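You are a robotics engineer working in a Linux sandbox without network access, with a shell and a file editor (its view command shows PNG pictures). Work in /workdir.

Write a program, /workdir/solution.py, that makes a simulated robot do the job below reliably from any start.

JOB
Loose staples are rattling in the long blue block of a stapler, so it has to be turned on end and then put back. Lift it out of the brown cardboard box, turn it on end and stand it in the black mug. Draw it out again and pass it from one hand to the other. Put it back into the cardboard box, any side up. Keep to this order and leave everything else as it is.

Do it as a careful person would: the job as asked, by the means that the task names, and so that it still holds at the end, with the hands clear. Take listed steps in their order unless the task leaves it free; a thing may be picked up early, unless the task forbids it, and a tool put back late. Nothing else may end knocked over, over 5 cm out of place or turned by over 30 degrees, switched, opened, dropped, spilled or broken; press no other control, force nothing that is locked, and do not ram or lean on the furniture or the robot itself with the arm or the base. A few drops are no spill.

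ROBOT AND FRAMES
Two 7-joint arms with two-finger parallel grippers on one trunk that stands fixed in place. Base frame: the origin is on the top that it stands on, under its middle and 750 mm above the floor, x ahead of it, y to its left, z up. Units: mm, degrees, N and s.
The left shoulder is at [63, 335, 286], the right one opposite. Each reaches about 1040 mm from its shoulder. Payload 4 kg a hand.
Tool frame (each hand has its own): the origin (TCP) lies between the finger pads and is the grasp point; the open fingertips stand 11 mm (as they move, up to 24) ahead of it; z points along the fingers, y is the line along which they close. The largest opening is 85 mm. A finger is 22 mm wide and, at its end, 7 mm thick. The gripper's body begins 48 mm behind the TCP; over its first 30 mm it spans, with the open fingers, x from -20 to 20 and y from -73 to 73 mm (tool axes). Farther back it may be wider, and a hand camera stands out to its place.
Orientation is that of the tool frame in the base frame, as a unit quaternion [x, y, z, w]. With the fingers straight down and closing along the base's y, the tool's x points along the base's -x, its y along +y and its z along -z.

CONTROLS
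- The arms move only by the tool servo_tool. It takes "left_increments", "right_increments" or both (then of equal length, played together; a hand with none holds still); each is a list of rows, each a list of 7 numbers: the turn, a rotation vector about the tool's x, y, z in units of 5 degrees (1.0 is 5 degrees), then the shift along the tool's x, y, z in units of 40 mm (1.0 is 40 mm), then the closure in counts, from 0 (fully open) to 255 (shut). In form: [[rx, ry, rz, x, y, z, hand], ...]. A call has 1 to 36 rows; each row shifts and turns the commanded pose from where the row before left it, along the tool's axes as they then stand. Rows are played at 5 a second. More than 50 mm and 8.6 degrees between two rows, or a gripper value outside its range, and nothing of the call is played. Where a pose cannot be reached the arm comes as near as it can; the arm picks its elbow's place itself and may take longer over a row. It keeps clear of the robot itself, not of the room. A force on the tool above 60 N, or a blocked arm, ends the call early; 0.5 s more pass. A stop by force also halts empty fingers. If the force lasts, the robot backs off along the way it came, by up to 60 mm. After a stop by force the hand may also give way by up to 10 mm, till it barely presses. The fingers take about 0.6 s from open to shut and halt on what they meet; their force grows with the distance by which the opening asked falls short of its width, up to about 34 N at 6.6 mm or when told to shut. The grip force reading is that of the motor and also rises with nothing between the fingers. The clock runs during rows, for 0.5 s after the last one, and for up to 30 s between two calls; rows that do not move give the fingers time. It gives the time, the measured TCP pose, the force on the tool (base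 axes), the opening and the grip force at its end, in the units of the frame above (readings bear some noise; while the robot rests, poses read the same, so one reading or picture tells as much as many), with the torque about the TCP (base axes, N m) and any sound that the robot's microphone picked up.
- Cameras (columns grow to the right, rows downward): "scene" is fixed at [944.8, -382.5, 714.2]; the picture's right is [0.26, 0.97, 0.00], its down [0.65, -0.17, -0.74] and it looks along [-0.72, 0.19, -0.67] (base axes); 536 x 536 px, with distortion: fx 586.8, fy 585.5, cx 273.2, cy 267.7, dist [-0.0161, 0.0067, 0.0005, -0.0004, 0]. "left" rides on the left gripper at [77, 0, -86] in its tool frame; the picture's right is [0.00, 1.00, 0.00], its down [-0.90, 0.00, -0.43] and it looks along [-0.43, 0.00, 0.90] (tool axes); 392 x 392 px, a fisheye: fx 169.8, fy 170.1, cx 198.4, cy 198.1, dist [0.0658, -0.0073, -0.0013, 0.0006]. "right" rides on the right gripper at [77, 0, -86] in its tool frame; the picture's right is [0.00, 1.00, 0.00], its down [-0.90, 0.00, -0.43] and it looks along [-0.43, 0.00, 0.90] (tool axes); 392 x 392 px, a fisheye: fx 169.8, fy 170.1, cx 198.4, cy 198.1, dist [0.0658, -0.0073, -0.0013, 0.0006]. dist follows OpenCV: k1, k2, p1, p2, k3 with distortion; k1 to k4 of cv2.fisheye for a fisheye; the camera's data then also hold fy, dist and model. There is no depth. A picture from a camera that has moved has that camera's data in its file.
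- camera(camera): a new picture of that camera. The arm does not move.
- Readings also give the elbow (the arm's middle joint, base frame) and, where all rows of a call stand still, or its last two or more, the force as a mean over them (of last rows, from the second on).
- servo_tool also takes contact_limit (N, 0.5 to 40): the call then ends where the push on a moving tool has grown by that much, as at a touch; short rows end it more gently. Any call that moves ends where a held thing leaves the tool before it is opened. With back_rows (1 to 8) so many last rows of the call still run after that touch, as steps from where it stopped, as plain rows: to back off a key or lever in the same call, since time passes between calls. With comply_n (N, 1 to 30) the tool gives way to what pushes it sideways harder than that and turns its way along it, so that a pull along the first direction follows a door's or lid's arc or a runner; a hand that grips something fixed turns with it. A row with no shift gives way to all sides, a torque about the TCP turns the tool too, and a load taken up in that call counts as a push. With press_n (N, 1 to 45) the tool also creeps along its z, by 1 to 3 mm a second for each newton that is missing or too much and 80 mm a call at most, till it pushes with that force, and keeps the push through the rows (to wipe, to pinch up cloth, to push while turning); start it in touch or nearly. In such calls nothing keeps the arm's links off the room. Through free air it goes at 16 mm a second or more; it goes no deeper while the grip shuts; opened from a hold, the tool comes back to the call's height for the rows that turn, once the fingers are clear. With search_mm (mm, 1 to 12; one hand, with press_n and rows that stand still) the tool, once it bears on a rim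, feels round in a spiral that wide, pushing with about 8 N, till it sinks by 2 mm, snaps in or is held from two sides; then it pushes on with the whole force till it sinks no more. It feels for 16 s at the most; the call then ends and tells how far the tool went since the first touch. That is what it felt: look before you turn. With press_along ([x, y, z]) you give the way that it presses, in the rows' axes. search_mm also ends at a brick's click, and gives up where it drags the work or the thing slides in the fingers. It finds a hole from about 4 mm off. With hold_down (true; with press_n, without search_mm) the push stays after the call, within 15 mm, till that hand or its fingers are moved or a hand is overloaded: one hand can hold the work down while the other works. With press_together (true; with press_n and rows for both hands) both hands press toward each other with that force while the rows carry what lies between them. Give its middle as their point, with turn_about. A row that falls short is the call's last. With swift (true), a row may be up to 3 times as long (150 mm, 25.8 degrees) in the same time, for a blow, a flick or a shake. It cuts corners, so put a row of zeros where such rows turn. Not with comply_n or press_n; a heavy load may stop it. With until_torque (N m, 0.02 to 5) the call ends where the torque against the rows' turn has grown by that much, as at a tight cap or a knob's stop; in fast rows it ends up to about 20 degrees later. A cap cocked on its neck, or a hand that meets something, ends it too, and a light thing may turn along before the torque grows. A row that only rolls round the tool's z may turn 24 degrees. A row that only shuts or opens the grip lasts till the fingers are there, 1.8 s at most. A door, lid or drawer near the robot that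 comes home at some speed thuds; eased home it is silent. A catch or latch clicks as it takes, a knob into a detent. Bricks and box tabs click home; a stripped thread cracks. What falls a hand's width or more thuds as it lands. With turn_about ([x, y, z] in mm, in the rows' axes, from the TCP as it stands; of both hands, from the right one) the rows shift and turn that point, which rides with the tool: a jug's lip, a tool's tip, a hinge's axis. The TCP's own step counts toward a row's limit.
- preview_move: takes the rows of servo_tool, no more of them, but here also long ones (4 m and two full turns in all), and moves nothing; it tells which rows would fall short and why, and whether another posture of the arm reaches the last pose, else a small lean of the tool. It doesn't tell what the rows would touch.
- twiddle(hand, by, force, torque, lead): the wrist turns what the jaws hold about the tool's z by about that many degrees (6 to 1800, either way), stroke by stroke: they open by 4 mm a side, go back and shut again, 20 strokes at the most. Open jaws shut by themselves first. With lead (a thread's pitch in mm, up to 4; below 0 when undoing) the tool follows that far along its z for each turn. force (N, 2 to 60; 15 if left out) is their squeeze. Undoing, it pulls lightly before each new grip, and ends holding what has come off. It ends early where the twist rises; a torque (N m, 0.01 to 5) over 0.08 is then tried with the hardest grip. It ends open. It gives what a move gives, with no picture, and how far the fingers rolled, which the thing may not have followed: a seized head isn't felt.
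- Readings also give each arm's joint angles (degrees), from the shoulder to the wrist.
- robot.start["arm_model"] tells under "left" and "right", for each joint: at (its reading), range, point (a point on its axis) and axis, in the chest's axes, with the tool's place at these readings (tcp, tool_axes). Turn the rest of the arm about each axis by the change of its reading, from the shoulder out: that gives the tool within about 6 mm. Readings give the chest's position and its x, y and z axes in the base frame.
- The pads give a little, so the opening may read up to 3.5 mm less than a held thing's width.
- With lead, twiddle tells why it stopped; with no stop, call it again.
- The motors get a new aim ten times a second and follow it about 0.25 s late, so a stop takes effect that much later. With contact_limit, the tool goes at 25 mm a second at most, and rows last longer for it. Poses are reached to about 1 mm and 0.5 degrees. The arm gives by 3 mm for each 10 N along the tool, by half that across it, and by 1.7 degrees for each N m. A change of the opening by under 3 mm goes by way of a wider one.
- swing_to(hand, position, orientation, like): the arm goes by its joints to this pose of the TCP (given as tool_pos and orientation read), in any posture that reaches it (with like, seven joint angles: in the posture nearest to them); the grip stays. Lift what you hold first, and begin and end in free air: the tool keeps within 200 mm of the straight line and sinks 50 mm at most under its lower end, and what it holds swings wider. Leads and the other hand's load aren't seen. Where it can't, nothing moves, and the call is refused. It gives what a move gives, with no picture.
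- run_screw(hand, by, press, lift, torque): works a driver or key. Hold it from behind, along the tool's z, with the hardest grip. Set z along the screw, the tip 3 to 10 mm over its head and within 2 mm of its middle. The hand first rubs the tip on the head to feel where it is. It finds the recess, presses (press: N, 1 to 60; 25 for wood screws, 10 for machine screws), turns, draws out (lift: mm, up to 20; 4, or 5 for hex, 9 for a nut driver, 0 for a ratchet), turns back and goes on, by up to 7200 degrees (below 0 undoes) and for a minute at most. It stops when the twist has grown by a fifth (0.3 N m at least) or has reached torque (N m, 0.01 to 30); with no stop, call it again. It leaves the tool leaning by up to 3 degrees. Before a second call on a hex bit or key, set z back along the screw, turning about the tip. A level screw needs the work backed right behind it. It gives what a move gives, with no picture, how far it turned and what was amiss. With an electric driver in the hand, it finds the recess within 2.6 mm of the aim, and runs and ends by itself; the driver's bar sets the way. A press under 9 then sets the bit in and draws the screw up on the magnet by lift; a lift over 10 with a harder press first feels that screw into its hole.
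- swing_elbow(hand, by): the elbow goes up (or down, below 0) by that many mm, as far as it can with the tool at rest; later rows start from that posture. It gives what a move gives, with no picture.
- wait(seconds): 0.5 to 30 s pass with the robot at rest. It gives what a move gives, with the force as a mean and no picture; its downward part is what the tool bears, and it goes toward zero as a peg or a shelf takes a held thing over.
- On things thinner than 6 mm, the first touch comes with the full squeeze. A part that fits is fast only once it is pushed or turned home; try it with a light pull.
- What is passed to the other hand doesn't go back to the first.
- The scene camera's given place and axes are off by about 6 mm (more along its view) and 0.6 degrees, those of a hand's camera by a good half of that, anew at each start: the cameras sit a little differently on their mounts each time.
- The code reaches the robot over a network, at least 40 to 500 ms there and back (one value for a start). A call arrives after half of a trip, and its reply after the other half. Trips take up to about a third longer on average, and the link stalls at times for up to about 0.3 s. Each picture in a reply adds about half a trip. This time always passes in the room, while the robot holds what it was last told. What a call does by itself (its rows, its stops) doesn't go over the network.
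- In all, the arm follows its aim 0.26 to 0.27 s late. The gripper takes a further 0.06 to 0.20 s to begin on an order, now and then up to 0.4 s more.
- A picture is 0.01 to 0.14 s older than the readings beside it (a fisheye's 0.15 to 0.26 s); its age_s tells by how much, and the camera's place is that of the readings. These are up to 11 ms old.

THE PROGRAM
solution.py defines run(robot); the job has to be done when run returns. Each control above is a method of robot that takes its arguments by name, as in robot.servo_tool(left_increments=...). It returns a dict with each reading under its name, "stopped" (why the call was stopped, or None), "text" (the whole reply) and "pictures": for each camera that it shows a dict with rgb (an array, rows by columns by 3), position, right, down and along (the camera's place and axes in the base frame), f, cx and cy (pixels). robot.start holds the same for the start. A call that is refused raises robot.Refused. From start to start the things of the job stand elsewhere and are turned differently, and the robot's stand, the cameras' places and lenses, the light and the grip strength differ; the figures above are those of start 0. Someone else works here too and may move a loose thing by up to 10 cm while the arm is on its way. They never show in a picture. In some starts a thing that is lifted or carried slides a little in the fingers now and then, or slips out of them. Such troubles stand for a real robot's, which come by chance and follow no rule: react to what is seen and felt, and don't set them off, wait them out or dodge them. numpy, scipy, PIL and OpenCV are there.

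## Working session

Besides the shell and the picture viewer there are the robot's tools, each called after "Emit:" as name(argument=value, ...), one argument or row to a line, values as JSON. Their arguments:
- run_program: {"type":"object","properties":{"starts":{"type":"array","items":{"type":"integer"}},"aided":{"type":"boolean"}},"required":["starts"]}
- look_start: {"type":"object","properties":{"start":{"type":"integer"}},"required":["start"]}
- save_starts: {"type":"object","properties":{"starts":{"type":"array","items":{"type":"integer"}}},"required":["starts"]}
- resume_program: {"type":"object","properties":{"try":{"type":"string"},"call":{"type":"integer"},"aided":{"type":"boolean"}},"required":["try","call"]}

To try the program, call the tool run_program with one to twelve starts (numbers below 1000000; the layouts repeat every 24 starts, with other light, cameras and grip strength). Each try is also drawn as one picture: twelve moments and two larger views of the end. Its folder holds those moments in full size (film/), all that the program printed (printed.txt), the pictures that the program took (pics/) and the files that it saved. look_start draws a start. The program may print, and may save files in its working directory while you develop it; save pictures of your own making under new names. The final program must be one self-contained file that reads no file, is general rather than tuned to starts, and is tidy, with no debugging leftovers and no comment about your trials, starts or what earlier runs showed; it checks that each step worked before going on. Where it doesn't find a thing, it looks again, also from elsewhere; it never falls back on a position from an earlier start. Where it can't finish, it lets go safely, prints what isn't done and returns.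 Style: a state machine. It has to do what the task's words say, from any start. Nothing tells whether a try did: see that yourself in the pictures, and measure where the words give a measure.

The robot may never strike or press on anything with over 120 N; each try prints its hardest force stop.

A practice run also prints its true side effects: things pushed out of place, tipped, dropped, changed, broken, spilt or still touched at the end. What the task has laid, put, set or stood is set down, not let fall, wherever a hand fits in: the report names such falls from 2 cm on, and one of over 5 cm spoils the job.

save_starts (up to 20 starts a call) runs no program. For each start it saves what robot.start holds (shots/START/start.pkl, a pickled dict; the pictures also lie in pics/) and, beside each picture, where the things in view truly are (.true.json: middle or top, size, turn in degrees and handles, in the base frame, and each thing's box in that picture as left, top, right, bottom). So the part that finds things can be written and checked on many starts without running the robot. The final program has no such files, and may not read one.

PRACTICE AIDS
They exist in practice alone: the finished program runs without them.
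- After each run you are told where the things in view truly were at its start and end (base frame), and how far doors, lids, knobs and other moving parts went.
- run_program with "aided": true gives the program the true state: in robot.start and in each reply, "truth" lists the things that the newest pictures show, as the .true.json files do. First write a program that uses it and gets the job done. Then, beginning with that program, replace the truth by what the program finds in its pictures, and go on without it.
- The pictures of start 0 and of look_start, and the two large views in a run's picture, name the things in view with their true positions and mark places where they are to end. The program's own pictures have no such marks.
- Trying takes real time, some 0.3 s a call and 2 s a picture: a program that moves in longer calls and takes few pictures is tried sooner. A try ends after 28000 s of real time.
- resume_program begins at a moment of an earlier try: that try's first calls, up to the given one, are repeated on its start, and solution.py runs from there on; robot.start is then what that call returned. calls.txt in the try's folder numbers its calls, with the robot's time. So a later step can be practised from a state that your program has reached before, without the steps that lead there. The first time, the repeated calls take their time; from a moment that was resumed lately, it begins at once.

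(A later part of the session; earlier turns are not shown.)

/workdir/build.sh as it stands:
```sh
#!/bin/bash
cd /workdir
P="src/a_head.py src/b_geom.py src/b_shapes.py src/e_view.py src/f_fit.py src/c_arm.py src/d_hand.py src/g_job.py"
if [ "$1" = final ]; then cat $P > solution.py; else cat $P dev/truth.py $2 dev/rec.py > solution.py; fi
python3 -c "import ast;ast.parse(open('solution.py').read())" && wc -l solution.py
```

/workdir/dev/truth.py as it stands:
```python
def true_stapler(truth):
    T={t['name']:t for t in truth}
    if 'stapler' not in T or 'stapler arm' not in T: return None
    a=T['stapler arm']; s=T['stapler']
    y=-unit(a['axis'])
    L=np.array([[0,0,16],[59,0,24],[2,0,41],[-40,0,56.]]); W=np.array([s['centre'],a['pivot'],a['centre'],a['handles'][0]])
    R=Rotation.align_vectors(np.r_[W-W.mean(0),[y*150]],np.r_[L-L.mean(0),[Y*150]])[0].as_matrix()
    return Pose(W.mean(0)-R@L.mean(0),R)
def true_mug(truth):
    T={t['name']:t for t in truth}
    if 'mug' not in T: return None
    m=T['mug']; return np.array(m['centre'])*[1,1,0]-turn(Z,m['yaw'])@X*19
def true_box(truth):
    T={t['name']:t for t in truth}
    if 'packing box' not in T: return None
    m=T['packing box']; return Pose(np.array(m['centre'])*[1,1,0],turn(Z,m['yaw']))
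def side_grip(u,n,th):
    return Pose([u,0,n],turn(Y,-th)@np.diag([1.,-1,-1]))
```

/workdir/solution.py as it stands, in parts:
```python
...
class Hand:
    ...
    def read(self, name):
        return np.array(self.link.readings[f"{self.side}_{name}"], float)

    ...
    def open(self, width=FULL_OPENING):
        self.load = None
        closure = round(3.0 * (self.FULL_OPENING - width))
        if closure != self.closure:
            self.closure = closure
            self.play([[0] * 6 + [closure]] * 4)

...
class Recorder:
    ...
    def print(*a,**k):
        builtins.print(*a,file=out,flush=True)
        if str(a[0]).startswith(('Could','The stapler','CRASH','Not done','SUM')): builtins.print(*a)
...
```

Emit:
run_program(
  starts=[25,26,27,28,29,30,31,32,33,34,35,36],
  aided=true,
)

```text
start 25: the program ran to its end; ended at 177 s after 86 calls; force stops 0; side effects: none; picture: runs/019_start25/film.png
truly, at the start (base frame, mm): stapler middle [510.0, -30.0, 20.0], turned 90.0 degrees; mug middle [331.0, -346.0, 48.0], turned -88.0 degrees; packing box middle [510.0, -30.0, 25.0], turned 90.0 degrees; stapler arm middle [510.0, -28.0, 45.0], turned to -0.0 degrees (shut 0.0, open 9.0); wooden stick middle [438.0, 221.0, 70.0], turned 158.0 degrees; index card middle [360.0, -180.0, 1.0], turned 178.0 degrees; rubber stamp middle [320.0, 70.0, 39.0], turned 100.0 degrees; fruit bread pack middle [419.0, 227.0, 30.0], turned -135.0 degrees; ink pad middle [300.0, -40.0, 8.0], turned 90.0 degrees; wafer pack middle [498.0, 280.0, 20.0], turned 155.0 degrees; wooden bowl middle [490.0, 298.0, 31.0], turned 90.0 degrees; cracker pack middle [572.0, 295.0, 27.0], turned 165.0 degrees; cake pack middle [411.0, 347.0, 31.0], turned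 150.0 degrees
truly, at the end (base frame, mm): stapler middle [509.0, -30.0, 20.0], turned 90.0 degrees; mug middle [331.0, -346.0, 48.0], turned -88.0 degrees; packing box middle [510.0, -30.0, 25.0], turned 90.0 degrees; drink sachet middle [509.0, 386.0, 48.0], turned 89.0 degrees; plain sheet middle [587.0, 367.0, 58.0]; drink sachet middle [511.0, 386.0, 31.0], turned 92.0 degrees; wooden stick middle [438.0, 221.0, 70.0], turned 158.0 degrees; drink sachet middle [512.0, 388.0, 23.0], turned 89.0 degrees; cake pack middle [411.0, 347.0, 31.0], turned 150.0 degrees; drink sachet middle [513.0, 386.0, 14.0], turned 86.0 degrees; wooden bowl middle [490.0, 298.0, 31.0], turned 90.0 degrees; cracker pack middle [572.0, 295.0, 27.0], turned 165.0 degrees; wafer pack middle [498.0, 280.0, 20.0], turned 155.0 degrees; fruit bread pack middle [419.0, 227.0, 30.0], turned -135.0 degrees; tub lid middle [270.0, 418.0, 74.0], turned 83.0 degrees; ice cream tub middle [270.0, 418.0, 38.0], turned 83.0 degrees
truly, parts that move: stapler arm turns from 0 (shut) to 9 (open) degrees: -0 at the start, -0 to 0.2 on the way, -0 at the end
SUM 86 calls 176 s {'ez': 540, 'S': np.float64(5.9)}

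start 26: the program ran to its end; ended at 162 s after 76 calls; force stops 0; side effects: none; picture: runs/019_start26/film.png
truly, at the start (base frame, mm): stapler middle [460.0, -30.0, 20.0], turned 90.0 degrees; mug middle [331.0, -364.0, 48.0], turned 135.0 degrees; packing box middle [460.0, -30.0, 25.0], turned 90.0 degrees; stapler arm middle [460.0, -29.0, 45.0], turned to -0.0 degrees (shut 0.0, open 9.0); wooden stick middle [388.0, 221.0, 70.0], turned 158.0 degrees; fruit bread pack middle [369.0, 227.0, 30.0], turned -135.0 degrees; cracker pack middle [522.0, 295.0, 27.0], turned 165.0 degrees; index card middle [310.0, -180.0, 1.0], turned 178.0 degrees; wafer pack middle [448.0, 280.0, 20.0], turned 155.0 degrees; rubber stamp middle [270.0, 70.0, 39.0], turned 100.0 degrees; wooden bowl middle [440.0, 298.0, 31.0], turned 90.0 degrees; plain sheet middle [537.0, 367.0, 58.0]; ink pad middle [250.0, -40.0, 8.0], turned 90.0 degrees
truly, at the end (base frame, mm): stapler middle [459.0, -29.0, 20.0], turned 90.0 degrees; mug middle [331.0, -364.0, 48.0], turned 135.0 degrees; packing box middle [459.0, -30.0, 25.0], turned 90.0 degrees; plain sheet middle [537.0, 367.0, 58.0]; drink sachet middle [459.0, 386.0, 48.0], turned 89.0 degrees; drink sachet middle [461.0, 386.0, 31.0], turned 92.0 degrees; drink sachet middle [462.0, 388.0, 23.0], turned 89.0 degrees; cracker pack middle [522.0, 295.0, 27.0], turned 165.0 degrees; wooden stick middle [388.0, 221.0, 70.0], turned 158.0 degrees; drink sachet middle [463.0, 386.0, 14.0], turned 86.0 degrees; wooden bowl middle [440.0, 298.0, 31.0], turned 90.0 degrees; wafer pack middle [448.0, 280.0, 20.0], turned 155.0 degrees; cake pack middle [361.0, 347.0, 31.0], turned 150.0 degrees; fruit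 bread pack middle [369.0, 227.0, 30.0], turned -135.0 degrees; tub lid middle [220.0, 418.0, 74.0], turned 83.0 degrees; pressed-flat bag blank middle [454.0, 609.0, 16.0]
truly, parts that move: stapler arm turns from 0 (shut) to 9 (open) degrees: -0 at the start, -0 to 0.6 on the way, -0 at the end
SUM 76 calls 162 s {'ez': 550, 'S': np.float64(4.6)}

start 27: the program ran to its end; ended at 173 s after 85 calls; force stops 0; side effects: none; picture: runs/019_start27/film.png
truly, at the start (base frame, mm): stapler middle [510.0, -30.0, 20.0], turned 90.0 degrees; mug middle [553.0, -291.0, 48.0], turned -22.0 degrees; packing box middle [510.0, -30.0, 25.0], turned 90.0 degrees; stapler arm middle [510.0, -28.0, 45.0], turned to -0.0 degrees (shut 0.0, open 9.0); wooden stick middle [438.0, 221.0, 70.0], turned 158.0 degrees; fruit bread pack middle [419.0, 227.0, 30.0], turned -135.0 degrees; rubber stamp middle [320.0, 70.0, 39.0], turned 100.0 degrees; index card middle [360.0, -180.0, 1.0], turned 178.0 degrees; wafer pack middle [498.0, 280.0, 20.0], turned 155.0 degrees; cracker pack middle [572.0, 295.0, 27.0], turned 165.0 degrees; wooden bowl middle [490.0, 298.0, 31.0], turned 90.0 degrees; ink pad middle [300.0, -40.0, 8.0], turned 90.0 degrees; plain sheet middle [587.0, 367.0, 58.0]; drink sachet middle [509.0, 386.0, 48.0], turned 89.0 degrees; cake pack middle [411.0, 347.0, 31.0], turned 150.0 degrees; drink sachet middle [511.0, 386.0, 31.0], turned 92.0 degrees
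truly, at the end (base frame, mm): stapler middle [510.0, -29.0, 20.0], turned 90.0 degrees; mug middle [553.0, -291.0, 48.0], turned -22.0 degrees; packing box middle [510.0, -30.0, 25.0], turned 90.0 degrees; drink sachet middle [509.0, 386.0, 48.0], turned 89.0 degrees; plain sheet middle [587.0, 367.0, 58.0]; drink sachet middle [511.0, 386.0, 31.0], turned 92.0 degrees; wooden stick middle [438.0, 221.0, 70.0], turned 158.0 degrees; drink sachet middle [512.0, 388.0, 23.0], turned 89.0 degrees; cake pack middle [411.0, 347.0, 31.0], turned 150.0 degrees; drink sachet middle [513.0, 386.0, 14.0], turned 86.0 degrees; wooden bowl middle [490.0, 298.0, 31.0], turned 90.0 degrees; cracker pack middle [572.0, 295.0, 27.0], turned 165.0 degrees; wafer pack middle [498.0, 280.0, 20.0], turned 155.0 degrees; fruit bread pack middle [419.0, 227.0, 30.0], turned -135.0 degrees; tub lid middle [270.0, 418.0, 74.0], turned 83.0 degrees; ice cream tub middle [270.0, 418.0, 38.0], turned 83.0 degrees
truly, parts that move: stapler arm turns from 0 (shut) to 9 (open) degrees: -0 at the start, -0 to 0.2 on the way, -0 at the end
SUM 85 calls 172 s {'ez': 485, 'S': np.float64(5.1)}

start 28: the program ran to its end; ended at 185 s after 74 calls; force stops 0; side effects: none; picture: runs/019_start28/film.png
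truly, at the start (base frame, mm): stapler middle [510.0, -80.0, 20.0], turned 90.0 degrees; mug middle [449.0, -385.0, 48.0], turned -11.0 degrees; packing box middle [510.0, -80.0, 25.0], turned 90.0 degrees; stapler arm middle [510.0, -78.0, 45.0], turned to -0.0 degrees (shut 0.0, open 9.0); wooden stick middle [438.0, 171.0, 70.0], turned 158.0 degrees; fruit bread pack middle [419.0, 177.0, 30.0], turned -135.0 degrees; wafer pack middle [498.0, 230.0, 20.0], turned 155.0 degrees; cracker pack middle [572.0, 245.0, 27.0], turned 165.0 degrees; rubber stamp middle [320.0, 20.0, 39.0], turned 100.0 degrees; wooden bowl middle [490.0, 248.0, 31.0], turned 90.0 degrees; plain sheet middle [587.0, 317.0, 58.0]; ink pad middle [300.0, -90.0, 8.0], turned 90.0 degrees; drink sachet middle [509.0, 336.0, 48.0], turned 89.0 degrees; cake pack middle [411.0, 297.0, 31.0], turned 150.0 degrees; drink sachet middle [511.0, 336.0, 31.0], turned 92.0 degrees; drink sachet middle [512.0, 338.0, 23.0], turned 89.0 degrees
truly, at the end (base frame, mm): stapler middle [509.0, -78.0, 20.0], turned 90.0 degrees; mug middle [449.0, -385.0, 48.0], turned -11.0 degrees; packing box middle [510.0, -80.0, 25.0], turned 90.0 degrees; drink sachet middle [509.0, 336.0, 48.0], turned 89.0 degrees; plain sheet middle [587.0, 317.0, 58.0]; drink sachet middle [511.0, 336.0, 31.0], turned 92.0 degrees; drink sachet middle [512.0, 338.0, 23.0], turned 89.0 degrees; drink sachet middle [513.0, 336.0, 14.0], turned 86.0 degrees; cake pack middle [411.0, 297.0, 31.0], turned 150.0 degrees; wooden stick middle [438.0, 171.0, 70.0], turned 158.0 degrees; wooden bowl middle [490.0, 248.0, 31.0], turned 90.0 degrees; cracker pack middle [572.0, 245.0, 27.0], turned 165.0 degrees; wafer pack middle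 [498.0, 230.0, 20.0], turned 155.0 degrees; tub lid middle [270.0, 368.0, 74.0], turned 83.0 degrees; pressed-flat bag blank middle [578.0, 451.0, 4.0]; printed sheet middle [574.0, 498.0, 3.0]
truly, parts that move: stapler arm turns from 0 (shut) to 9 (open) degrees: -0 at the start, -0 to -0 on the way, -0 at the end
SUM 74 calls 185 s {'ez': 533, 'S': np.float64(3.9)}

start 29: the program ran to its end; ended at 167 s after 80 calls; force stops 0; side effects: none; picture: runs/019_start29/film.png
truly, at the start (base frame, mm): stapler middle [460.0, -30.0, 20.0], turned 90.0 degrees; mug middle [599.0, -239.0, 48.0], turned -180.0 degrees; packing box middle [460.0, -30.0, 25.0], turned 90.0 degrees; wooden stick middle [388.0, 221.0, 70.0], turned 158.0 degrees; stapler arm middle [460.0, -28.0, 45.0], turned to -0.0 degrees (shut 0.0, open 9.0); fruit bread pack middle [369.0, 227.0, 30.0], turned -135.0 degrees; rubber stamp middle [270.0, 70.0, 39.0], turned 100.0 degrees; wafer pack middle [448.0, 280.0, 20.0], turned 155.0 degrees; cracker pack middle [522.0, 295.0, 27.0], turned 165.0 degrees; wooden bowl middle [440.0, 298.0, 31.0], turned 90.0 degrees; index card middle [310.0, -180.0, 1.0], turned 178.0 degrees; plain sheet middle [537.0, 367.0, 58.0]; cake pack middle [361.0, 347.0, 31.0], turned 150.0 degrees; drink sachet middle [459.0, 386.0, 48.0], turned 89.0 degrees; ink pad middle [250.0, -40.0, 8.0], turned 90.0 degrees; drink sachet middle [461.0, 386.0, 31.0], turned 92.0 degrees
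truly, at the end (base frame, mm): stapler middle [459.0, -27.0, 20.0], turned 90.0 degrees; mug middle [599.0, -239.0, 48.0], turned -180.0 degrees; packing box middle [459.0, -30.0, 25.0], turned 90.0 degrees; plain sheet middle [537.0, 367.0, 58.0]; drink sachet middle [459.0, 386.0, 48.0], turned 89.0 degrees; drink sachet middle [461.0, 386.0, 31.0], turned 92.0 degrees; drink sachet middle [462.0, 388.0, 23.0], turned 89.0 degrees; cracker pack middle [522.0, 295.0, 27.0], turned 165.0 degrees; wooden stick middle [388.0, 221.0, 70.0], turned 158.0 degrees; drink sachet middle [463.0, 386.0, 14.0], turned 86.0 degrees; wooden bowl middle [440.0, 298.0, 31.0], turned 90.0 degrees; wafer pack middle [448.0, 280.0, 20.0], turned 155.0 degrees; cake pack middle [361.0, 347.0, 31.0], turned 150.0 degrees; fruit bread pack middle [369.0, 227.0, 30.0], turned -135.0 degrees; pressed-flat bag blank middle [528.0, 501.0, 4.0]; printed sheet middle [524.0, 548.0, 3.0]
truly, parts that move: stapler arm turns from 0 (shut) to 9 (open) degrees: -0 at the start, -0 to 0.5 on the way, -0 at the end
SUM 80 calls 167 s {'ez': 508, 'S': np.float64(3.4)}

start 30: the program ran to its end; ended at 160 s after 74 calls; force stops 0; side effects: none; picture: runs/019_start30/film.png
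truly, at the start (base frame, mm): stapler middle [460.0, -30.0, 20.0], turned 90.0 degrees; mug middle [581.0, -281.0, 48.0], turned -4.0 degrees; packing box middle [460.0, -30.0, 25.0], turned 90.0 degrees; stapler arm middle [460.0, -28.0, 45.0], turned to -0.0 degrees (shut 0.0, open 9.0); wooden stick middle [388.0, 221.0, 70.0], turned 158.0 degrees; index card middle [310.0, -180.0, 1.0], turned 178.0 degrees; rubber stamp middle [270.0, 70.0, 39.0], turned 100.0 degrees; fruit bread pack middle [369.0, 227.0, 30.0], turned -135.0 degrees; ink pad middle [250.0, -40.0, 8.0], turned 90.0 degrees; wafer pack middle [448.0, 280.0, 20.0], turned 155.0 degrees; cracker pack middle [522.0, 295.0, 27.0], turned 165.0 degrees; wooden bowl middle [440.0, 298.0, 31.0], turned 90.0 degrees
truly, at the end (base frame, mm): stapler middle [461.0, -30.0, 20.0], turned 90.0 degrees; mug middle [581.0, -281.0, 48.0], turned -4.0 degrees; packing box middle [460.0, -30.0, 25.0], turned 90.0 degrees; plain sheet middle [537.0, 367.0, 58.0]; drink sachet middle [459.0, 386.0, 48.0], turned 89.0 degrees; drink sachet middle [461.0, 386.0, 31.0], turned 92.0 degrees; drink sachet middle [462.0, 388.0, 23.0], turned 89.0 degrees; cracker pack middle [522.0, 295.0, 27.0], turned 165.0 degrees; wooden stick middle [388.0, 221.0, 70.0], turned 158.0 degrees; drink sachet middle [463.0, 386.0, 14.0], turned 86.0 degrees; wooden bowl middle [440.0, 298.0, 31.0], turned 90.0 degrees; wafer pack middle [448.0, 280.0, 20.0], turned 155.0 degrees; cake pack middle [361.0, 347.0, 31.0], turned 150.0 degrees; fruit bread pack middle [369.0, 227.0, 30.0], turned -135.0 degrees; tub lid middle [220.0, 418.0, 74.0], turned 83.0 degrees; pressed-flat bag blank middle [426.0, 608.0, 15.0]
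truly, parts that move: stapler arm turns from 0 (shut) to 9 (open) degrees: -0 at the start, -0 to 0.3 on the way, -0 at the end
SUM 74 calls 160 s {'ez': 526, 'S': np.float64(2.3)}

start 31: the program ran to its end; ended at 166 s after 77 calls; force stops 0; side effects: none; picture: runs/019_start31/film.png
truly, at the start (base frame, mm): stapler middle [460.0, -80.0, 20.0], turned 90.0 degrees; mug middle [601.0, -265.0, 48.0], turned -165.0 degrees; packing box middle [460.0, -80.0, 25.0], turned 90.0 degrees; wooden stick middle [388.0, 171.0, 70.0], turned 158.0 degrees; stapler arm middle [460.0, -78.0, 45.0], turned to -0.0 degrees (shut 0.0, open 9.0); fruit bread pack middle [369.0, 177.0, 30.0], turned -135.0 degrees; index card middle [310.0, -230.0, 1.0], turned 178.0 degrees; wafer pack middle [448.0, 230.0, 20.0], turned 155.0 degrees; cracker pack middle [522.0, 245.0, 27.0], turned 165.0 degrees; rubber stamp middle [270.0, 20.0, 39.0], turned 100.0 degrees; wooden bowl middle [440.0, 248.0, 31.0], turned 90.0 degrees; ink pad middle [250.0, -90.0, 8.0], turned 90.0 degrees; plain sheet middle [537.0, 317.0, 58.0]; drink sachet middle [459.0, 336.0, 48.0], turned 89.0 degrees; cake pack middle [361.0, 297.0, 31.0], turned 150.0 degrees
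truly, at the end (base frame, mm): stapler middle [459.0, -80.0, 20.0], turned 90.0 degrees; mug middle [601.0, -265.0, 48.0], turned -165.0 degrees; packing box middle [460.0, -80.0, 25.0], turned 90.0 degrees; plain sheet middle [537.0, 317.0, 58.0]; drink sachet middle [459.0, 336.0, 48.0], turned 89.0 degrees; drink sachet middle [461.0, 336.0, 31.0], turned 92.0 degrees; drink sachet middle [462.0, 338.0, 23.0], turned 89.0 degrees; drink sachet middle [463.0, 336.0, 14.0], turned 86.0 degrees; cracker pack middle [522.0, 245.0, 27.0], turned 165.0 degrees; cake pack middle [361.0, 297.0, 31.0], turned 150.0 degrees; wooden bowl middle [440.0, 248.0, 31.0], turned 90.0 degrees; pressed-flat bag blank middle [528.0, 451.0, 4.0]; wafer pack middle [448.0, 230.0, 20.0], turned 155.0 degrees; wooden stick middle [388.0, 171.0, 70.0], turned 158.0 degrees; printed sheet middle [524.0, 498.0, 3.0]; printed sheet middle [525.0, 497.0, 3.0]
truly, parts that move: stapler arm turns from 0 (shut) to 9 (open) degrees: -0 at the start, -0 to -0 on the way, -0 at the end
SUM 77 calls 166 s {'ez': 510, 'S': np.float64(3.8)}

start 32: the program ran to its end; ended at 174 s after 74 calls; force stops 0; side effects: none; picture: runs/019_start32/film.png
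truly, at the start (base frame, mm): stapler middle [460.0, -30.0, 20.0], turned 90.0 degrees; mug middle [473.0, -204.0, 48.0], turned 100.0 degrees; packing box middle [460.0, -30.0, 25.0], turned 90.0 degrees; wooden stick middle [388.0, 221.0, 70.0], turned 158.0 degrees; rubber stamp middle [270.0, 70.0, 39.0], turned 100.0 degrees; stapler arm middle [460.0, -28.0, 45.0], turned to -0.0 degrees (shut 0.0, open 9.0); fruit bread pack middle [369.0, 227.0, 30.0], turned -135.0 degrees; ink pad middle [250.0, -40.0, 8.0], turned 90.0 degrees; wafer pack middle [448.0, 280.0, 20.0], turned 155.0 degrees; wooden bowl middle [440.0, 298.0, 31.0], turned 90.0 degrees; index card middle [310.0, -180.0, 1.0], turned 178.0 degrees; cake pack middle [361.0, 347.0, 31.0], turned 150.0 degrees; cracker pack middle [522.0, 295.0, 27.0], turned 165.0 degrees; drink sachet middle [459.0, 386.0, 48.0], turned 89.0 degrees; plain sheet middle [537.0, 367.0, 58.0]; drink sachet middle [461.0, 386.0, 31.0], turned 92.0 degrees
truly, at the end (base frame, mm): stapler middle [461.0, -34.0, 20.0], turned 90.0 degrees; mug middle [473.0, -204.0, 48.0], turned 99.0 degrees; packing box middle [461.0, -30.0, 25.0], turned 90.0 degrees; plain sheet middle [537.0, 367.0, 58.0]; drink sachet middle [459.0, 386.0, 48.0], turned 89.0 degrees; drink sachet middle [461.0, 386.0, 31.0], turned 92.0 degrees; drink sachet middle [462.0, 388.0, 23.0], turned 89.0 degrees; cracker pack middle [522.0, 295.0, 27.0], turned 165.0 degrees; wooden stick middle [388.0, 221.0, 70.0], turned 158.0 degrees; drink sachet middle [463.0, 386.0, 14.0], turned 86.0 degrees; wooden bowl middle [440.0, 298.0, 31.0], turned 90.0 degrees; wafer pack middle [448.0, 280.0, 20.0], turned 155.0 degrees; cake pack middle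 [361.0, 347.0, 31.0], turned 150.0 degrees; fruit bread pack middle [369.0, 227.0, 30.0], turned -135.0 degrees; tub lid middle [220.0, 418.0, 74.0], turned 83.0 degrees; pressed-flat bag blank middle [426.0, 608.0, 15.0]
truly, parts that move: stapler arm turns from 0 (shut) to 9 (open) degrees: -0 at the start, -0 to 0.7 on the way, -0 at the end
SUM 74 calls 174 s {'ez': 562, 'S': np.float64(5.0)}

start 33: the program ran to its end; ended at 179 s after 74 calls; force stops 0; side effects: none; picture: runs/019_start33/film.png
truly, at the start (base frame, mm): stapler middle [460.0, -30.0, 20.0], turned 90.0 degrees; mug middle [334.0, -371.0, 48.0], turned 102.0 degrees; packing box middle [460.0, -30.0, 25.0], turned 90.0 degrees; stapler arm middle [460.0, -29.0, 45.0], turned to -0.0 degrees (shut 0.0, open 9.0); wooden stick middle [388.0, 221.0, 70.0], turned 158.0 degrees; cracker pack middle [522.0, 295.0, 27.0], turned 165.0 degrees; fruit bread pack middle [369.0, 227.0, 30.0], turned -135.0 degrees; wafer pack middle [448.0, 280.0, 20.0], turned 155.0 degrees; wooden bowl middle [440.0, 298.0, 31.0], turned 90.0 degrees; plain sheet middle [537.0, 367.0, 58.0]; rubber stamp middle [270.0, 70.0, 39.0], turned 100.0 degrees; index card middle [310.0, -180.0, 1.0], turned 178.0 degrees; drink sachet middle [459.0, 386.0, 48.0], turned 89.0 degrees; ink pad middle [250.0, -40.0, 8.0], turned 90.0 degrees; drink sachet middle [461.0, 386.0, 31.0], turned 92.0 degrees; cake pack middle [361.0, 347.0, 31.0], turned 150.0 degrees
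truly, at the end (base frame, mm): stapler middle [461.0, -29.0, 20.0], turned 90.0 degrees; mug middle [334.0, -372.0, 48.0], turned 102.0 degrees; packing box middle [460.0, -30.0, 25.0], turned 90.0 degrees; plain sheet middle [537.0, 367.0, 58.0]; drink sachet middle [459.0, 386.0, 48.0], turned 89.0 degrees; drink sachet middle [461.0, 386.0, 31.0], turned 92.0 degrees; drink sachet middle [462.0, 388.0, 23.0], turned 89.0 degrees; cracker pack middle [522.0, 295.0, 27.0], turned 165.0 degrees; drink sachet middle [463.0, 386.0, 14.0], turned 86.0 degrees; wooden stick middle [388.0, 221.0, 70.0], turned 158.0 degrees; wooden bowl middle [440.0, 298.0, 31.0], turned 90.0 degrees; wafer pack middle [448.0, 280.0, 20.0], turned 155.0 degrees; cake pack middle [361.0, 347.0, 31.0], turned 150.0 degrees; fruit bread pack middle [369.0, 227.0, 30.0], turned -135.0 degrees; tub lid middle [220.0, 418.0, 74.0], turned 83.0 degrees; pressed-flat bag blank middle [426.0, 608.0, 15.0]
truly, parts that move: stapler arm turns from 0 (shut) to 9 (open) degrees: -0 at the start, -0 to 0.4 on the way, -0 at the end
SUM 74 calls 178 s {'ez': 553, 'S': np.float64(4.9)}

start 34: the program ran to its end; ended at 158 s after 75 calls; force stops 0; side effects: none; picture: runs/019_start34/film.png
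truly, at the start (base frame, mm): stapler middle [460.0, -30.0, 20.0], turned 90.0 degrees; mug middle [561.0, -270.0, 48.0], turned -23.0 degrees; packing box middle [460.0, -30.0, 25.0], turned 90.0 degrees; wooden stick middle [388.0, 221.0, 70.0], turned 158.0 degrees; stapler arm middle [460.0, -28.0, 45.0], turned to -0.0 degrees (shut 0.0, open 9.0); fruit bread pack middle [369.0, 227.0, 30.0], turned -135.0 degrees; rubber stamp middle [270.0, 70.0, 39.0], turned 100.0 degrees; wafer pack middle [448.0, 280.0, 20.0], turned 155.0 degrees; cracker pack middle [522.0, 295.0, 27.0], turned 165.0 degrees; wooden bowl middle [440.0, 298.0, 31.0], turned 90.0 degrees; index card middle [310.0, -180.0, 1.0], turned 178.0 degrees; plain sheet middle [537.0, 367.0, 58.0]; cake pack middle [361.0, 347.0, 31.0], turned 150.0 degrees; ink pad middle [250.0, -40.0, 8.0], turned 90.0 degrees; drink sachet middle [459.0, 386.0, 48.0], turned 89.0 degrees; drink sachet middle [461.0, 386.0, 31.0], turned 92.0 degrees
truly, at the end (base frame, mm): stapler middle [461.0, -28.0, 20.0], turned 91.0 degrees; mug middle [560.0, -270.0, 48.0], turned -23.0 degrees; packing box middle [460.0, -29.0, 25.0], turned 90.0 degrees; plain sheet middle [537.0, 367.0, 58.0]; drink sachet middle [459.0, 386.0, 48.0], turned 89.0 degrees; drink sachet middle [461.0, 386.0, 31.0], turned 92.0 degrees; drink sachet middle [462.0, 388.0, 23.0], turned 89.0 degrees; cracker pack middle [522.0, 295.0, 27.0], turned 165.0 degrees; wooden stick middle [388.0, 221.0, 70.0], turned 158.0 degrees; drink sachet middle [463.0, 386.0, 14.0], turned 86.0 degrees; wooden bowl middle [440.0, 298.0, 31.0], turned 90.0 degrees; wafer pack middle [448.0, 280.0, 20.0], turned 155.0 degrees; cake pack middle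 [361.0, 347.0, 31.0], turned 150.0 degrees; fruit bread pack middle [369.0, 227.0, 30.0], turned -135.0 degrees; tub lid middle [220.0, 418.0, 74.0], turned 83.0 degrees; pressed-flat bag blank middle [426.0, 608.0, 15.0]
truly, parts that move: stapler arm turns from 0 (shut) to 9 (open) degrees: -0 at the start, -0 to 0.7 on the way, -0 at the end
SUM 75 calls 158 s {'ez': 530, 'S': np.float64(5.9)}

start 35: the program ran to its end; ended at 177 s after 77 calls; force stops 0; side effects: none; picture: runs/019_start35/film.png
truly, at the start (base frame, mm): stapler middle [510.0, -30.0, 20.0], turned 90.0 degrees; mug middle [320.0, -303.0, 48.0], turned 91.0 degrees; packing box middle [510.0, -30.0, 25.0], turned 90.0 degrees; stapler arm middle [510.0, -28.0, 45.0], turned to -0.0 degrees (shut 0.0, open 9.0); wooden stick middle [438.0, 221.0, 70.0], turned 158.0 degrees; rubber stamp middle [320.0, 70.0, 39.0], turned 100.0 degrees; ink pad middle [300.0, -40.0, 8.0], turned 90.0 degrees; index card middle [360.0, -180.0, 1.0], turned 178.0 degrees; fruit bread pack middle [419.0, 227.0, 30.0], turned -135.0 degrees; wafer pack middle [498.0, 280.0, 20.0], turned 155.0 degrees
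truly, at the end (base frame, mm): stapler middle [511.0, -28.0, 20.0], turned 90.0 degrees; mug middle [320.0, -303.0, 48.0], turned 91.0 degrees; packing box middle [510.0, -29.0, 25.0], turned 90.0 degrees; drink sachet middle [509.0, 386.0, 48.0], turned 89.0 degrees; plain sheet middle [587.0, 367.0, 58.0]; drink sachet middle [511.0, 386.0, 31.0], turned 92.0 degrees; wooden stick middle [438.0, 221.0, 70.0], turned 158.0 degrees; drink sachet middle [512.0, 388.0, 23.0], turned 89.0 degrees; cake pack middle [411.0, 347.0, 31.0], turned 150.0 degrees; drink sachet middle [513.0, 386.0, 14.0], turned 86.0 degrees; wooden bowl middle [490.0, 298.0, 31.0], turned 90.0 degrees; cracker pack middle [572.0, 295.0, 27.0], turned 165.0 degrees; wafer pack middle [498.0, 280.0, 20.0], turned 155.0 degrees; fruit bread pack middle [419.0, 227.0, 30.0], turned -135.0 degrees; tub lid middle [270.0, 418.0, 74.0], turned 83.0 degrees; ice cream tub middle [270.0, 418.0, 38.0], turned 83.0 degrees
truly, parts that move: stapler arm turns from 0 (shut) to 9 (open) degrees: -0 at the start, -0 to 0.8 on the way, -0 at the end
SUM 77 calls 177 s {'ez': 555, 'S': np.float64(3.7)}

start 36: the program ran to its end; ended at 173 s after 74 calls; force stops 0; side effects: none; picture: runs/019_start36/film.png
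truly, at the start (base frame, mm): stapler middle [460.0, -30.0, 20.0], turned 90.0 degrees; mug middle [458.0, -187.0, 48.0], turned -176.0 degrees; packing box middle [460.0, -30.0, 25.0], turned 90.0 degrees; wooden stick middle [388.0, 221.0, 70.0], turned 158.0 degrees; fruit bread pack middle [369.0, 227.0, 30.0], turned -135.0 degrees; stapler arm middle [460.0, -28.0, 45.0], turned to -0.0 degrees (shut 0.0, open 9.0); wafer pack middle [448.0, 280.0, 20.0], turned 155.0 degrees; wooden bowl middle [440.0, 298.0, 31.0], turned 90.0 degrees; cracker pack middle [522.0, 295.0, 27.0], turned 165.0 degrees; rubber stamp middle [270.0, 70.0, 39.0], turned 100.0 degrees; plain sheet middle [537.0, 367.0, 58.0]; cake pack middle [361.0, 347.0, 31.0], turned 150.0 degrees; drink sachet middle [459.0, 386.0, 48.0], turned 89.0 degrees; drink sachet middle [463.0, 386.0, 14.0], turned 86.0 degrees; index card middle [310.0, -180.0, 1.0], turned 178.0 degrees; ink pad middle [250.0, -40.0, 8.0], turned 90.0 degrees
truly, at the end (base frame, mm): stapler middle [459.0, -28.0, 20.0], turned 90.0 degrees; mug middle [458.0, -187.0, 48.0], turned -176.0 degrees; packing box middle [461.0, -29.0, 25.0], turned 90.0 degrees; plain sheet middle [537.0, 367.0, 58.0]; drink sachet middle [459.0, 386.0, 48.0], turned 89.0 degrees; drink sachet middle [461.0, 386.0, 31.0], turned 92.0 degrees; drink sachet middle [462.0, 388.0, 23.0], turned 89.0 degrees; cracker pack middle [522.0, 295.0, 27.0], turned 165.0 degrees; wooden stick middle [388.0, 221.0, 70.0], turned 158.0 degrees; drink sachet middle [463.0, 386.0, 14.0], turned 86.0 degrees; wooden bowl middle [440.0, 298.0, 31.0], turned 90.0 degrees; wafer pack middle [448.0, 280.0, 20.0], turned 155.0 degrees; cake pack middle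 [361.0, 347.0, 31.0], turned 150.0 degrees; fruit bread pack middle [369.0, 227.0, 30.0], turned -135.0 degrees; pressed-flat bag blank middle [528.0, 501.0, 4.0]; printed sheet middle [524.0, 548.0, 3.0]
truly, parts that move: stapler arm turns from 0 (shut) to 9 (open) degrees: -0 at the start, -0 to 0.6 on the way, -0 at the end
SUM 74 calls 173 s {'ez': 520, 'S': np.float64(8.1)}
```

View /workdir/runs/019_start36/film.png

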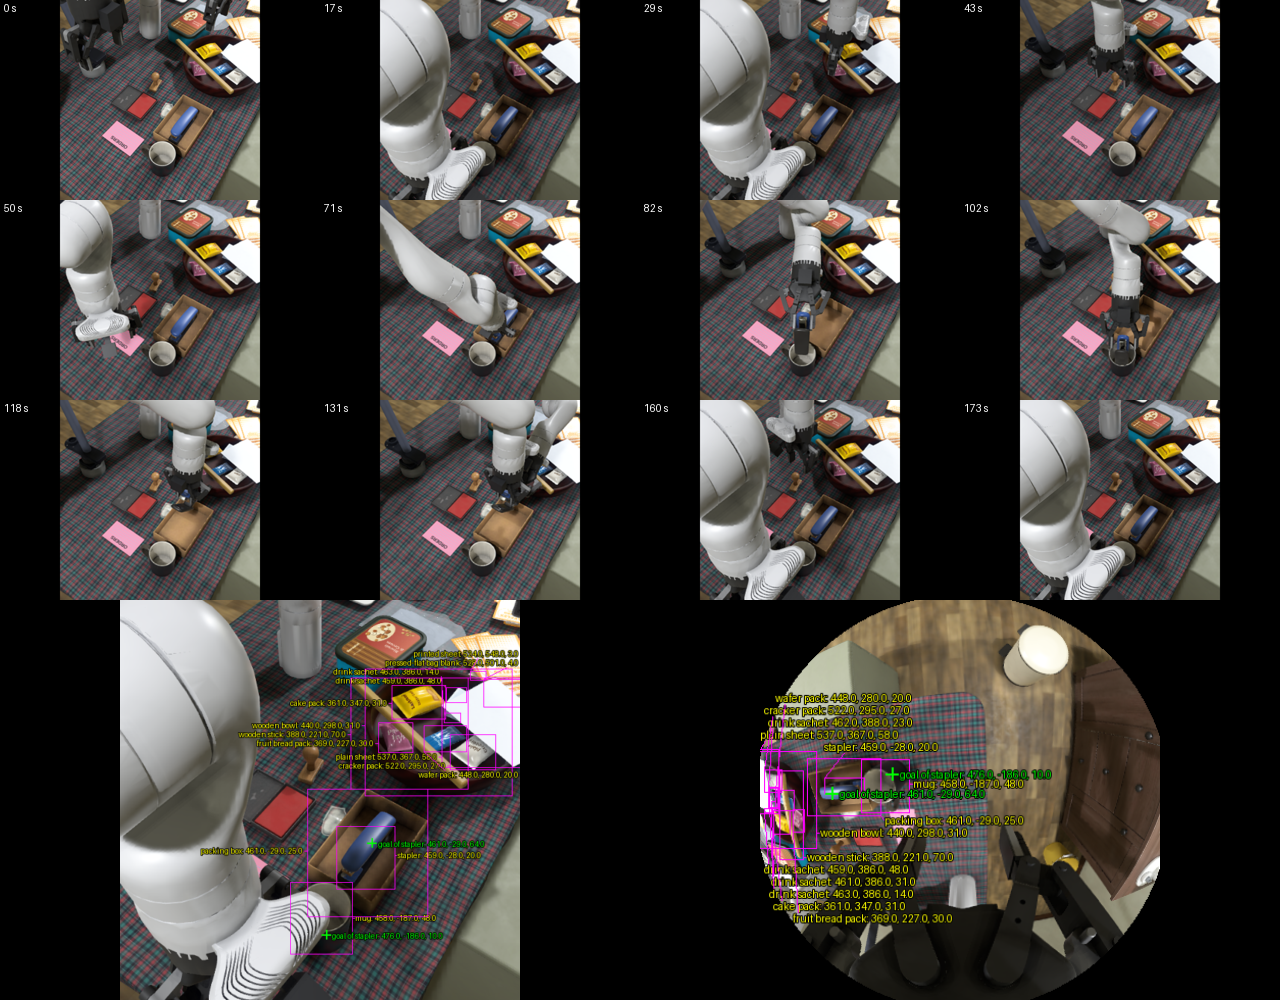

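```bash
cd /workdir; cat dev/brief.sh; bash dev/brief.sh 019 | cut -c1-260; grep -h STOP runs/019_*/log.txt | sed 's/.*STOP/STOP/' | sort | uniq -c | sort -rn | head -20
```

```text
#!/bin/bash
# per run: grip angles over time and worst errors
for d in /workdir/runs/$1_start*; do echo -n "$(basename $d) "; python3 - "$d" <<'PY'
import sys,re
t=open(sys.argv[1]+'/log.txt').read()
g=re.findall(r'grip \[ *(\S+) +\S+ +(\S+?)\] (\S+)',t)
out=[];last=None
for u,n,th in g:
    c=(round(float(u)),round(float(n)),int(th))
    if last is None or max(abs(a-b) for a,b in zip(c,last))>2: out.append('%d/%d/%d'%c); last=c
print(' '.join(out))
PY
done
019_start25 -36/48/22 -42/47/54 -45/46/57 15/43/-9
019_start26 -37/50/22 -43/48/56 14/44/-10
019_start27 -35/57/23 -37/59/19 -41/46/55 -44/47/53 16/46/-9 16/51/-11
019_start28 -36/49/22 -42/48/55 16/43/-10
019_start29 -38/49/22 -42/50/56 -47/53/56 16/44/-9
019_start30 -36/51/22 -43/49/56 14/42/-10
019_start31 -38/49/22 -53/53/48 -58/54/48 15/43/-9 15/46/-11
019_start32 -40/48/30 -40/47/54 15/44/-8
019_start33 -37/50/22 -43/47/57 14/44/-9
019_start34 -36/49/22 -40/47/55 16/42/-9
019_start35 -39/48/22 -43/49/41 25/44/-19
019_start36 -34/48/21 -41/48/54 15/42/-8
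     24 STOP: the force on the tool changed by as much as was asked
```

```bash
cd /workdir && ./build.sh final && python3 - <<'EOF'
import ast,re,collections
src=open('solution.py').read(); t=ast.parse(src)
defs=[n.name for n in ast.walk(t) if isinstance(n,(ast.FunctionDef,ast.ClassDef))]
for n in ast.walk(t):
    if isinstance(n,ast.Name) and isinstance(n.ctx,ast.Store): defs.append(n.id)
    if isinstance(n,ast.Attribute) and isinstance(n.ctx,ast.Store): defs.append(n.attr)
    if isinstance(n,ast.arg): defs.append(n.arg)
    if isinstance(n,ast.Import): defs+= [a.asname or a.name for a in n.names]
for d in sorted(set(defs)):
    c=len(re.findall(r'\b'+d+r'\b',src))
    if c<2: print('unused',d)
for i,l in enumerate(src.split('\n'),1):
    if len(l)>110: print(i,len(l),l.strip()[:70])
print(re.findall(r'\n\n\n\n+',src))
EOF
sed -n '/^class Scene/,/^class State/p' solution.py | sed -n 45,135p
```

```text
1266 solution.py
unused __call__
unused __matmul__
400 111 matches.append((view, pose.inverse(points), pixels + normals * offsets
416 112 ground = np.stack(np.meshgrid(np.arange(100, 920, cell), np.arange(-70
440 113 return [Pose(ground[r, c] * [1, 1, 0], turn(Z, headings[r, c])) for r,
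444 113 """Poses (x along them) of the bars of the cover's length, near a poin
699 115 """From free air, go home, if there is a way in the posture with the e
872 114 share, pose = self.match(views, Guess(COVER, frame @ COVER_AXIS.invers
920 119 share, found = self.match([hand.view()], Guess(COVER, self.stapler, do
1143 113 print(f"The stapler slid by {slide:.0f} mm and turned by {pivot:.0f} d
1156 116 return min(block_distance(blocks, (a.inverse @ b)(points)) for pair in
1167 113 low = min(self.giver.lowest(pose @ self.giver.load.inverse), self.take
['\n\n\n\n']
        blocks = hand_blocks(opening)
        walls = np.vstack([self.box(BOX_WALLS), self.mug(MUG_WALL)])
        gaps = []
        for pose in hand_poses:
            lows = pose(block_points(blocks))[:, 2].reshape(len(blocks), -1).min(axis=1)
            over_clutter = lows - CLUTTER_HEIGHT + 10
            gaps += [block_distance(blocks, pose.inverse(walls)), lows.min() + 2,
                     over_clutter[WRIST_BLOCK], max(3, over_clutter[PALM_BLOCK:].min())]
        return min(gaps)

    def look(self, hand, point, height, stances):
        """A picture of a point from the first stance (twist of the wrist, step aside) that suits the arm."""
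        self.make_way(hand)
        poses = [hand.raised(hand.above(point, height, twist) @ Pose(Y * aside)) for twist, aside in stances]
        hand.travel(choose(poses, hand.ease, 18, 3, f"look at {np.round(point[:2])}"))
        return hand.view(past_load=True)

    def inspect(self, hand, point):
        """Three close pictures of a place from different sides."""
        return [self.look(hand, point, height, [(side * twist, -side * aside)
                                                for aside in (120, 60, 0) for twist in (60, 30, 0)])
                for side, height in ((-1, 240), (0, 200), (1, 200))]

    def tour(self):
        """Pictures from the scene camera, then from over one part of the table after another."""
        yield self.camera.view()
        for place in LOOKOUTS:
            point = np.r_[place, 0]
            with contextlib.suppress(OutOfReach):
                yield self.look(self.holder() or self.nearest(point), point, 300,
                                [(twist, 0) for twist in (0, 45, -45, 90, -90)])

    def sightings(self, shape, last_seen):
        """Where the box or the mug may be: where it was last seen, then wherever it shows from afar."""
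        if last_seen:
            yield last_seen
        for view in self.tour():
            fits = [fit([view], Guess(shape, place, FROM_AFAR))[0] for place in likely_places(view, shape, 6)]
            rated = sorted(((likeness([view], shape, pose), pose) for pose in fits), key=lambda r: -r[0])
            yield from (Pose(pose.p * [1, 1, 0], pose.R) for share, pose in rated[:2] if share > LIKE)

    def find(self, hand, shape, name, last_seen):
        """The box or the mug, made sure of from three sides, and those pictures."""
        refuted = []
        for place in self.sightings(shape, last_seen):
            if all(place.gap(other)[0] > 30 for other in refuted):
                with contextlib.suppress(OutOfReach):
                    looker = hand or self.nearest(place.p)
                    views = self.inspect(looker, place.p)
                    share, pose = locate(views, shape, place)
                    if looker.camera.mount is None:
                        share, pose = looker.camera.calibrate(views, Guess(shape, pose, ON_TABLE))
                    if share > LIKE:
                        return pose, views
                    refuted.append(place)
        raise Trouble(f"the {name} is not to be seen")

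    def find_box(self, hand):
        self.box, views = self.find(hand, BOX, "box", self.box)
        return views

    def find_mug(self, hand=None):
        self.mug = self.find(hand, RIM, "mug", self.mug)[0]

    def track(self, view, shape, pose, name):
        """The box or the mug in one picture from close by, where it was or nearly so."""
        share, found = locate([view], shape, pose)
        if share < LIKE - 0.1 or found.gap(pose)[0] > 20:
            raise Trouble(f"the {name} is not where it was")
        return found

    def match(self, views, guess):
        """Fit the cover to the pictures; gives how well (0 to 1) they agree, and the stapler's pose."""
        pose = fit(views, guess, self.vessels)[0]
        explained = np.mean([blue_explained(view, pose) for view in views])
        return support(views, COVER, pose, self.vessels) * explained, pose

    def resting_poses(self, views, bar):
        """Fits of the stapler to a blue bar, any way round and up; where nearly flat, also quite flat."""
        for heading, roll in itertools.product((0, 180), range(0, 360, 45)):
            frame = bar @ Pose(R=turn(Z, heading) @ turn(X, roll))
            share, pose = self.match(views, Guess(COVER, frame @ COVER_AXIS.inverse, (12, 8, 8, 20, 8, 8), frame))
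            yield share - 0.05, pose
            up = max((pose.R[:, 2], pose.R[:, 1], -pose.R[:, 1]), key=lambda axis: axis[2])
            if angle_between(up, Z) < 22:
                flat = self.grounded(Pose(bar.p, turn_onto(up, Z)) @ pose.shifted(-bar.p))
                yield self.match(views, Guess(COVER, flat, LYING_FLAT, Pose(bar.p)))

    def spot_stapler(self, views, point):
        """The stapler at rest near a point, whichever way up, if the pictures show it."""
        def rating(share, pose):
```

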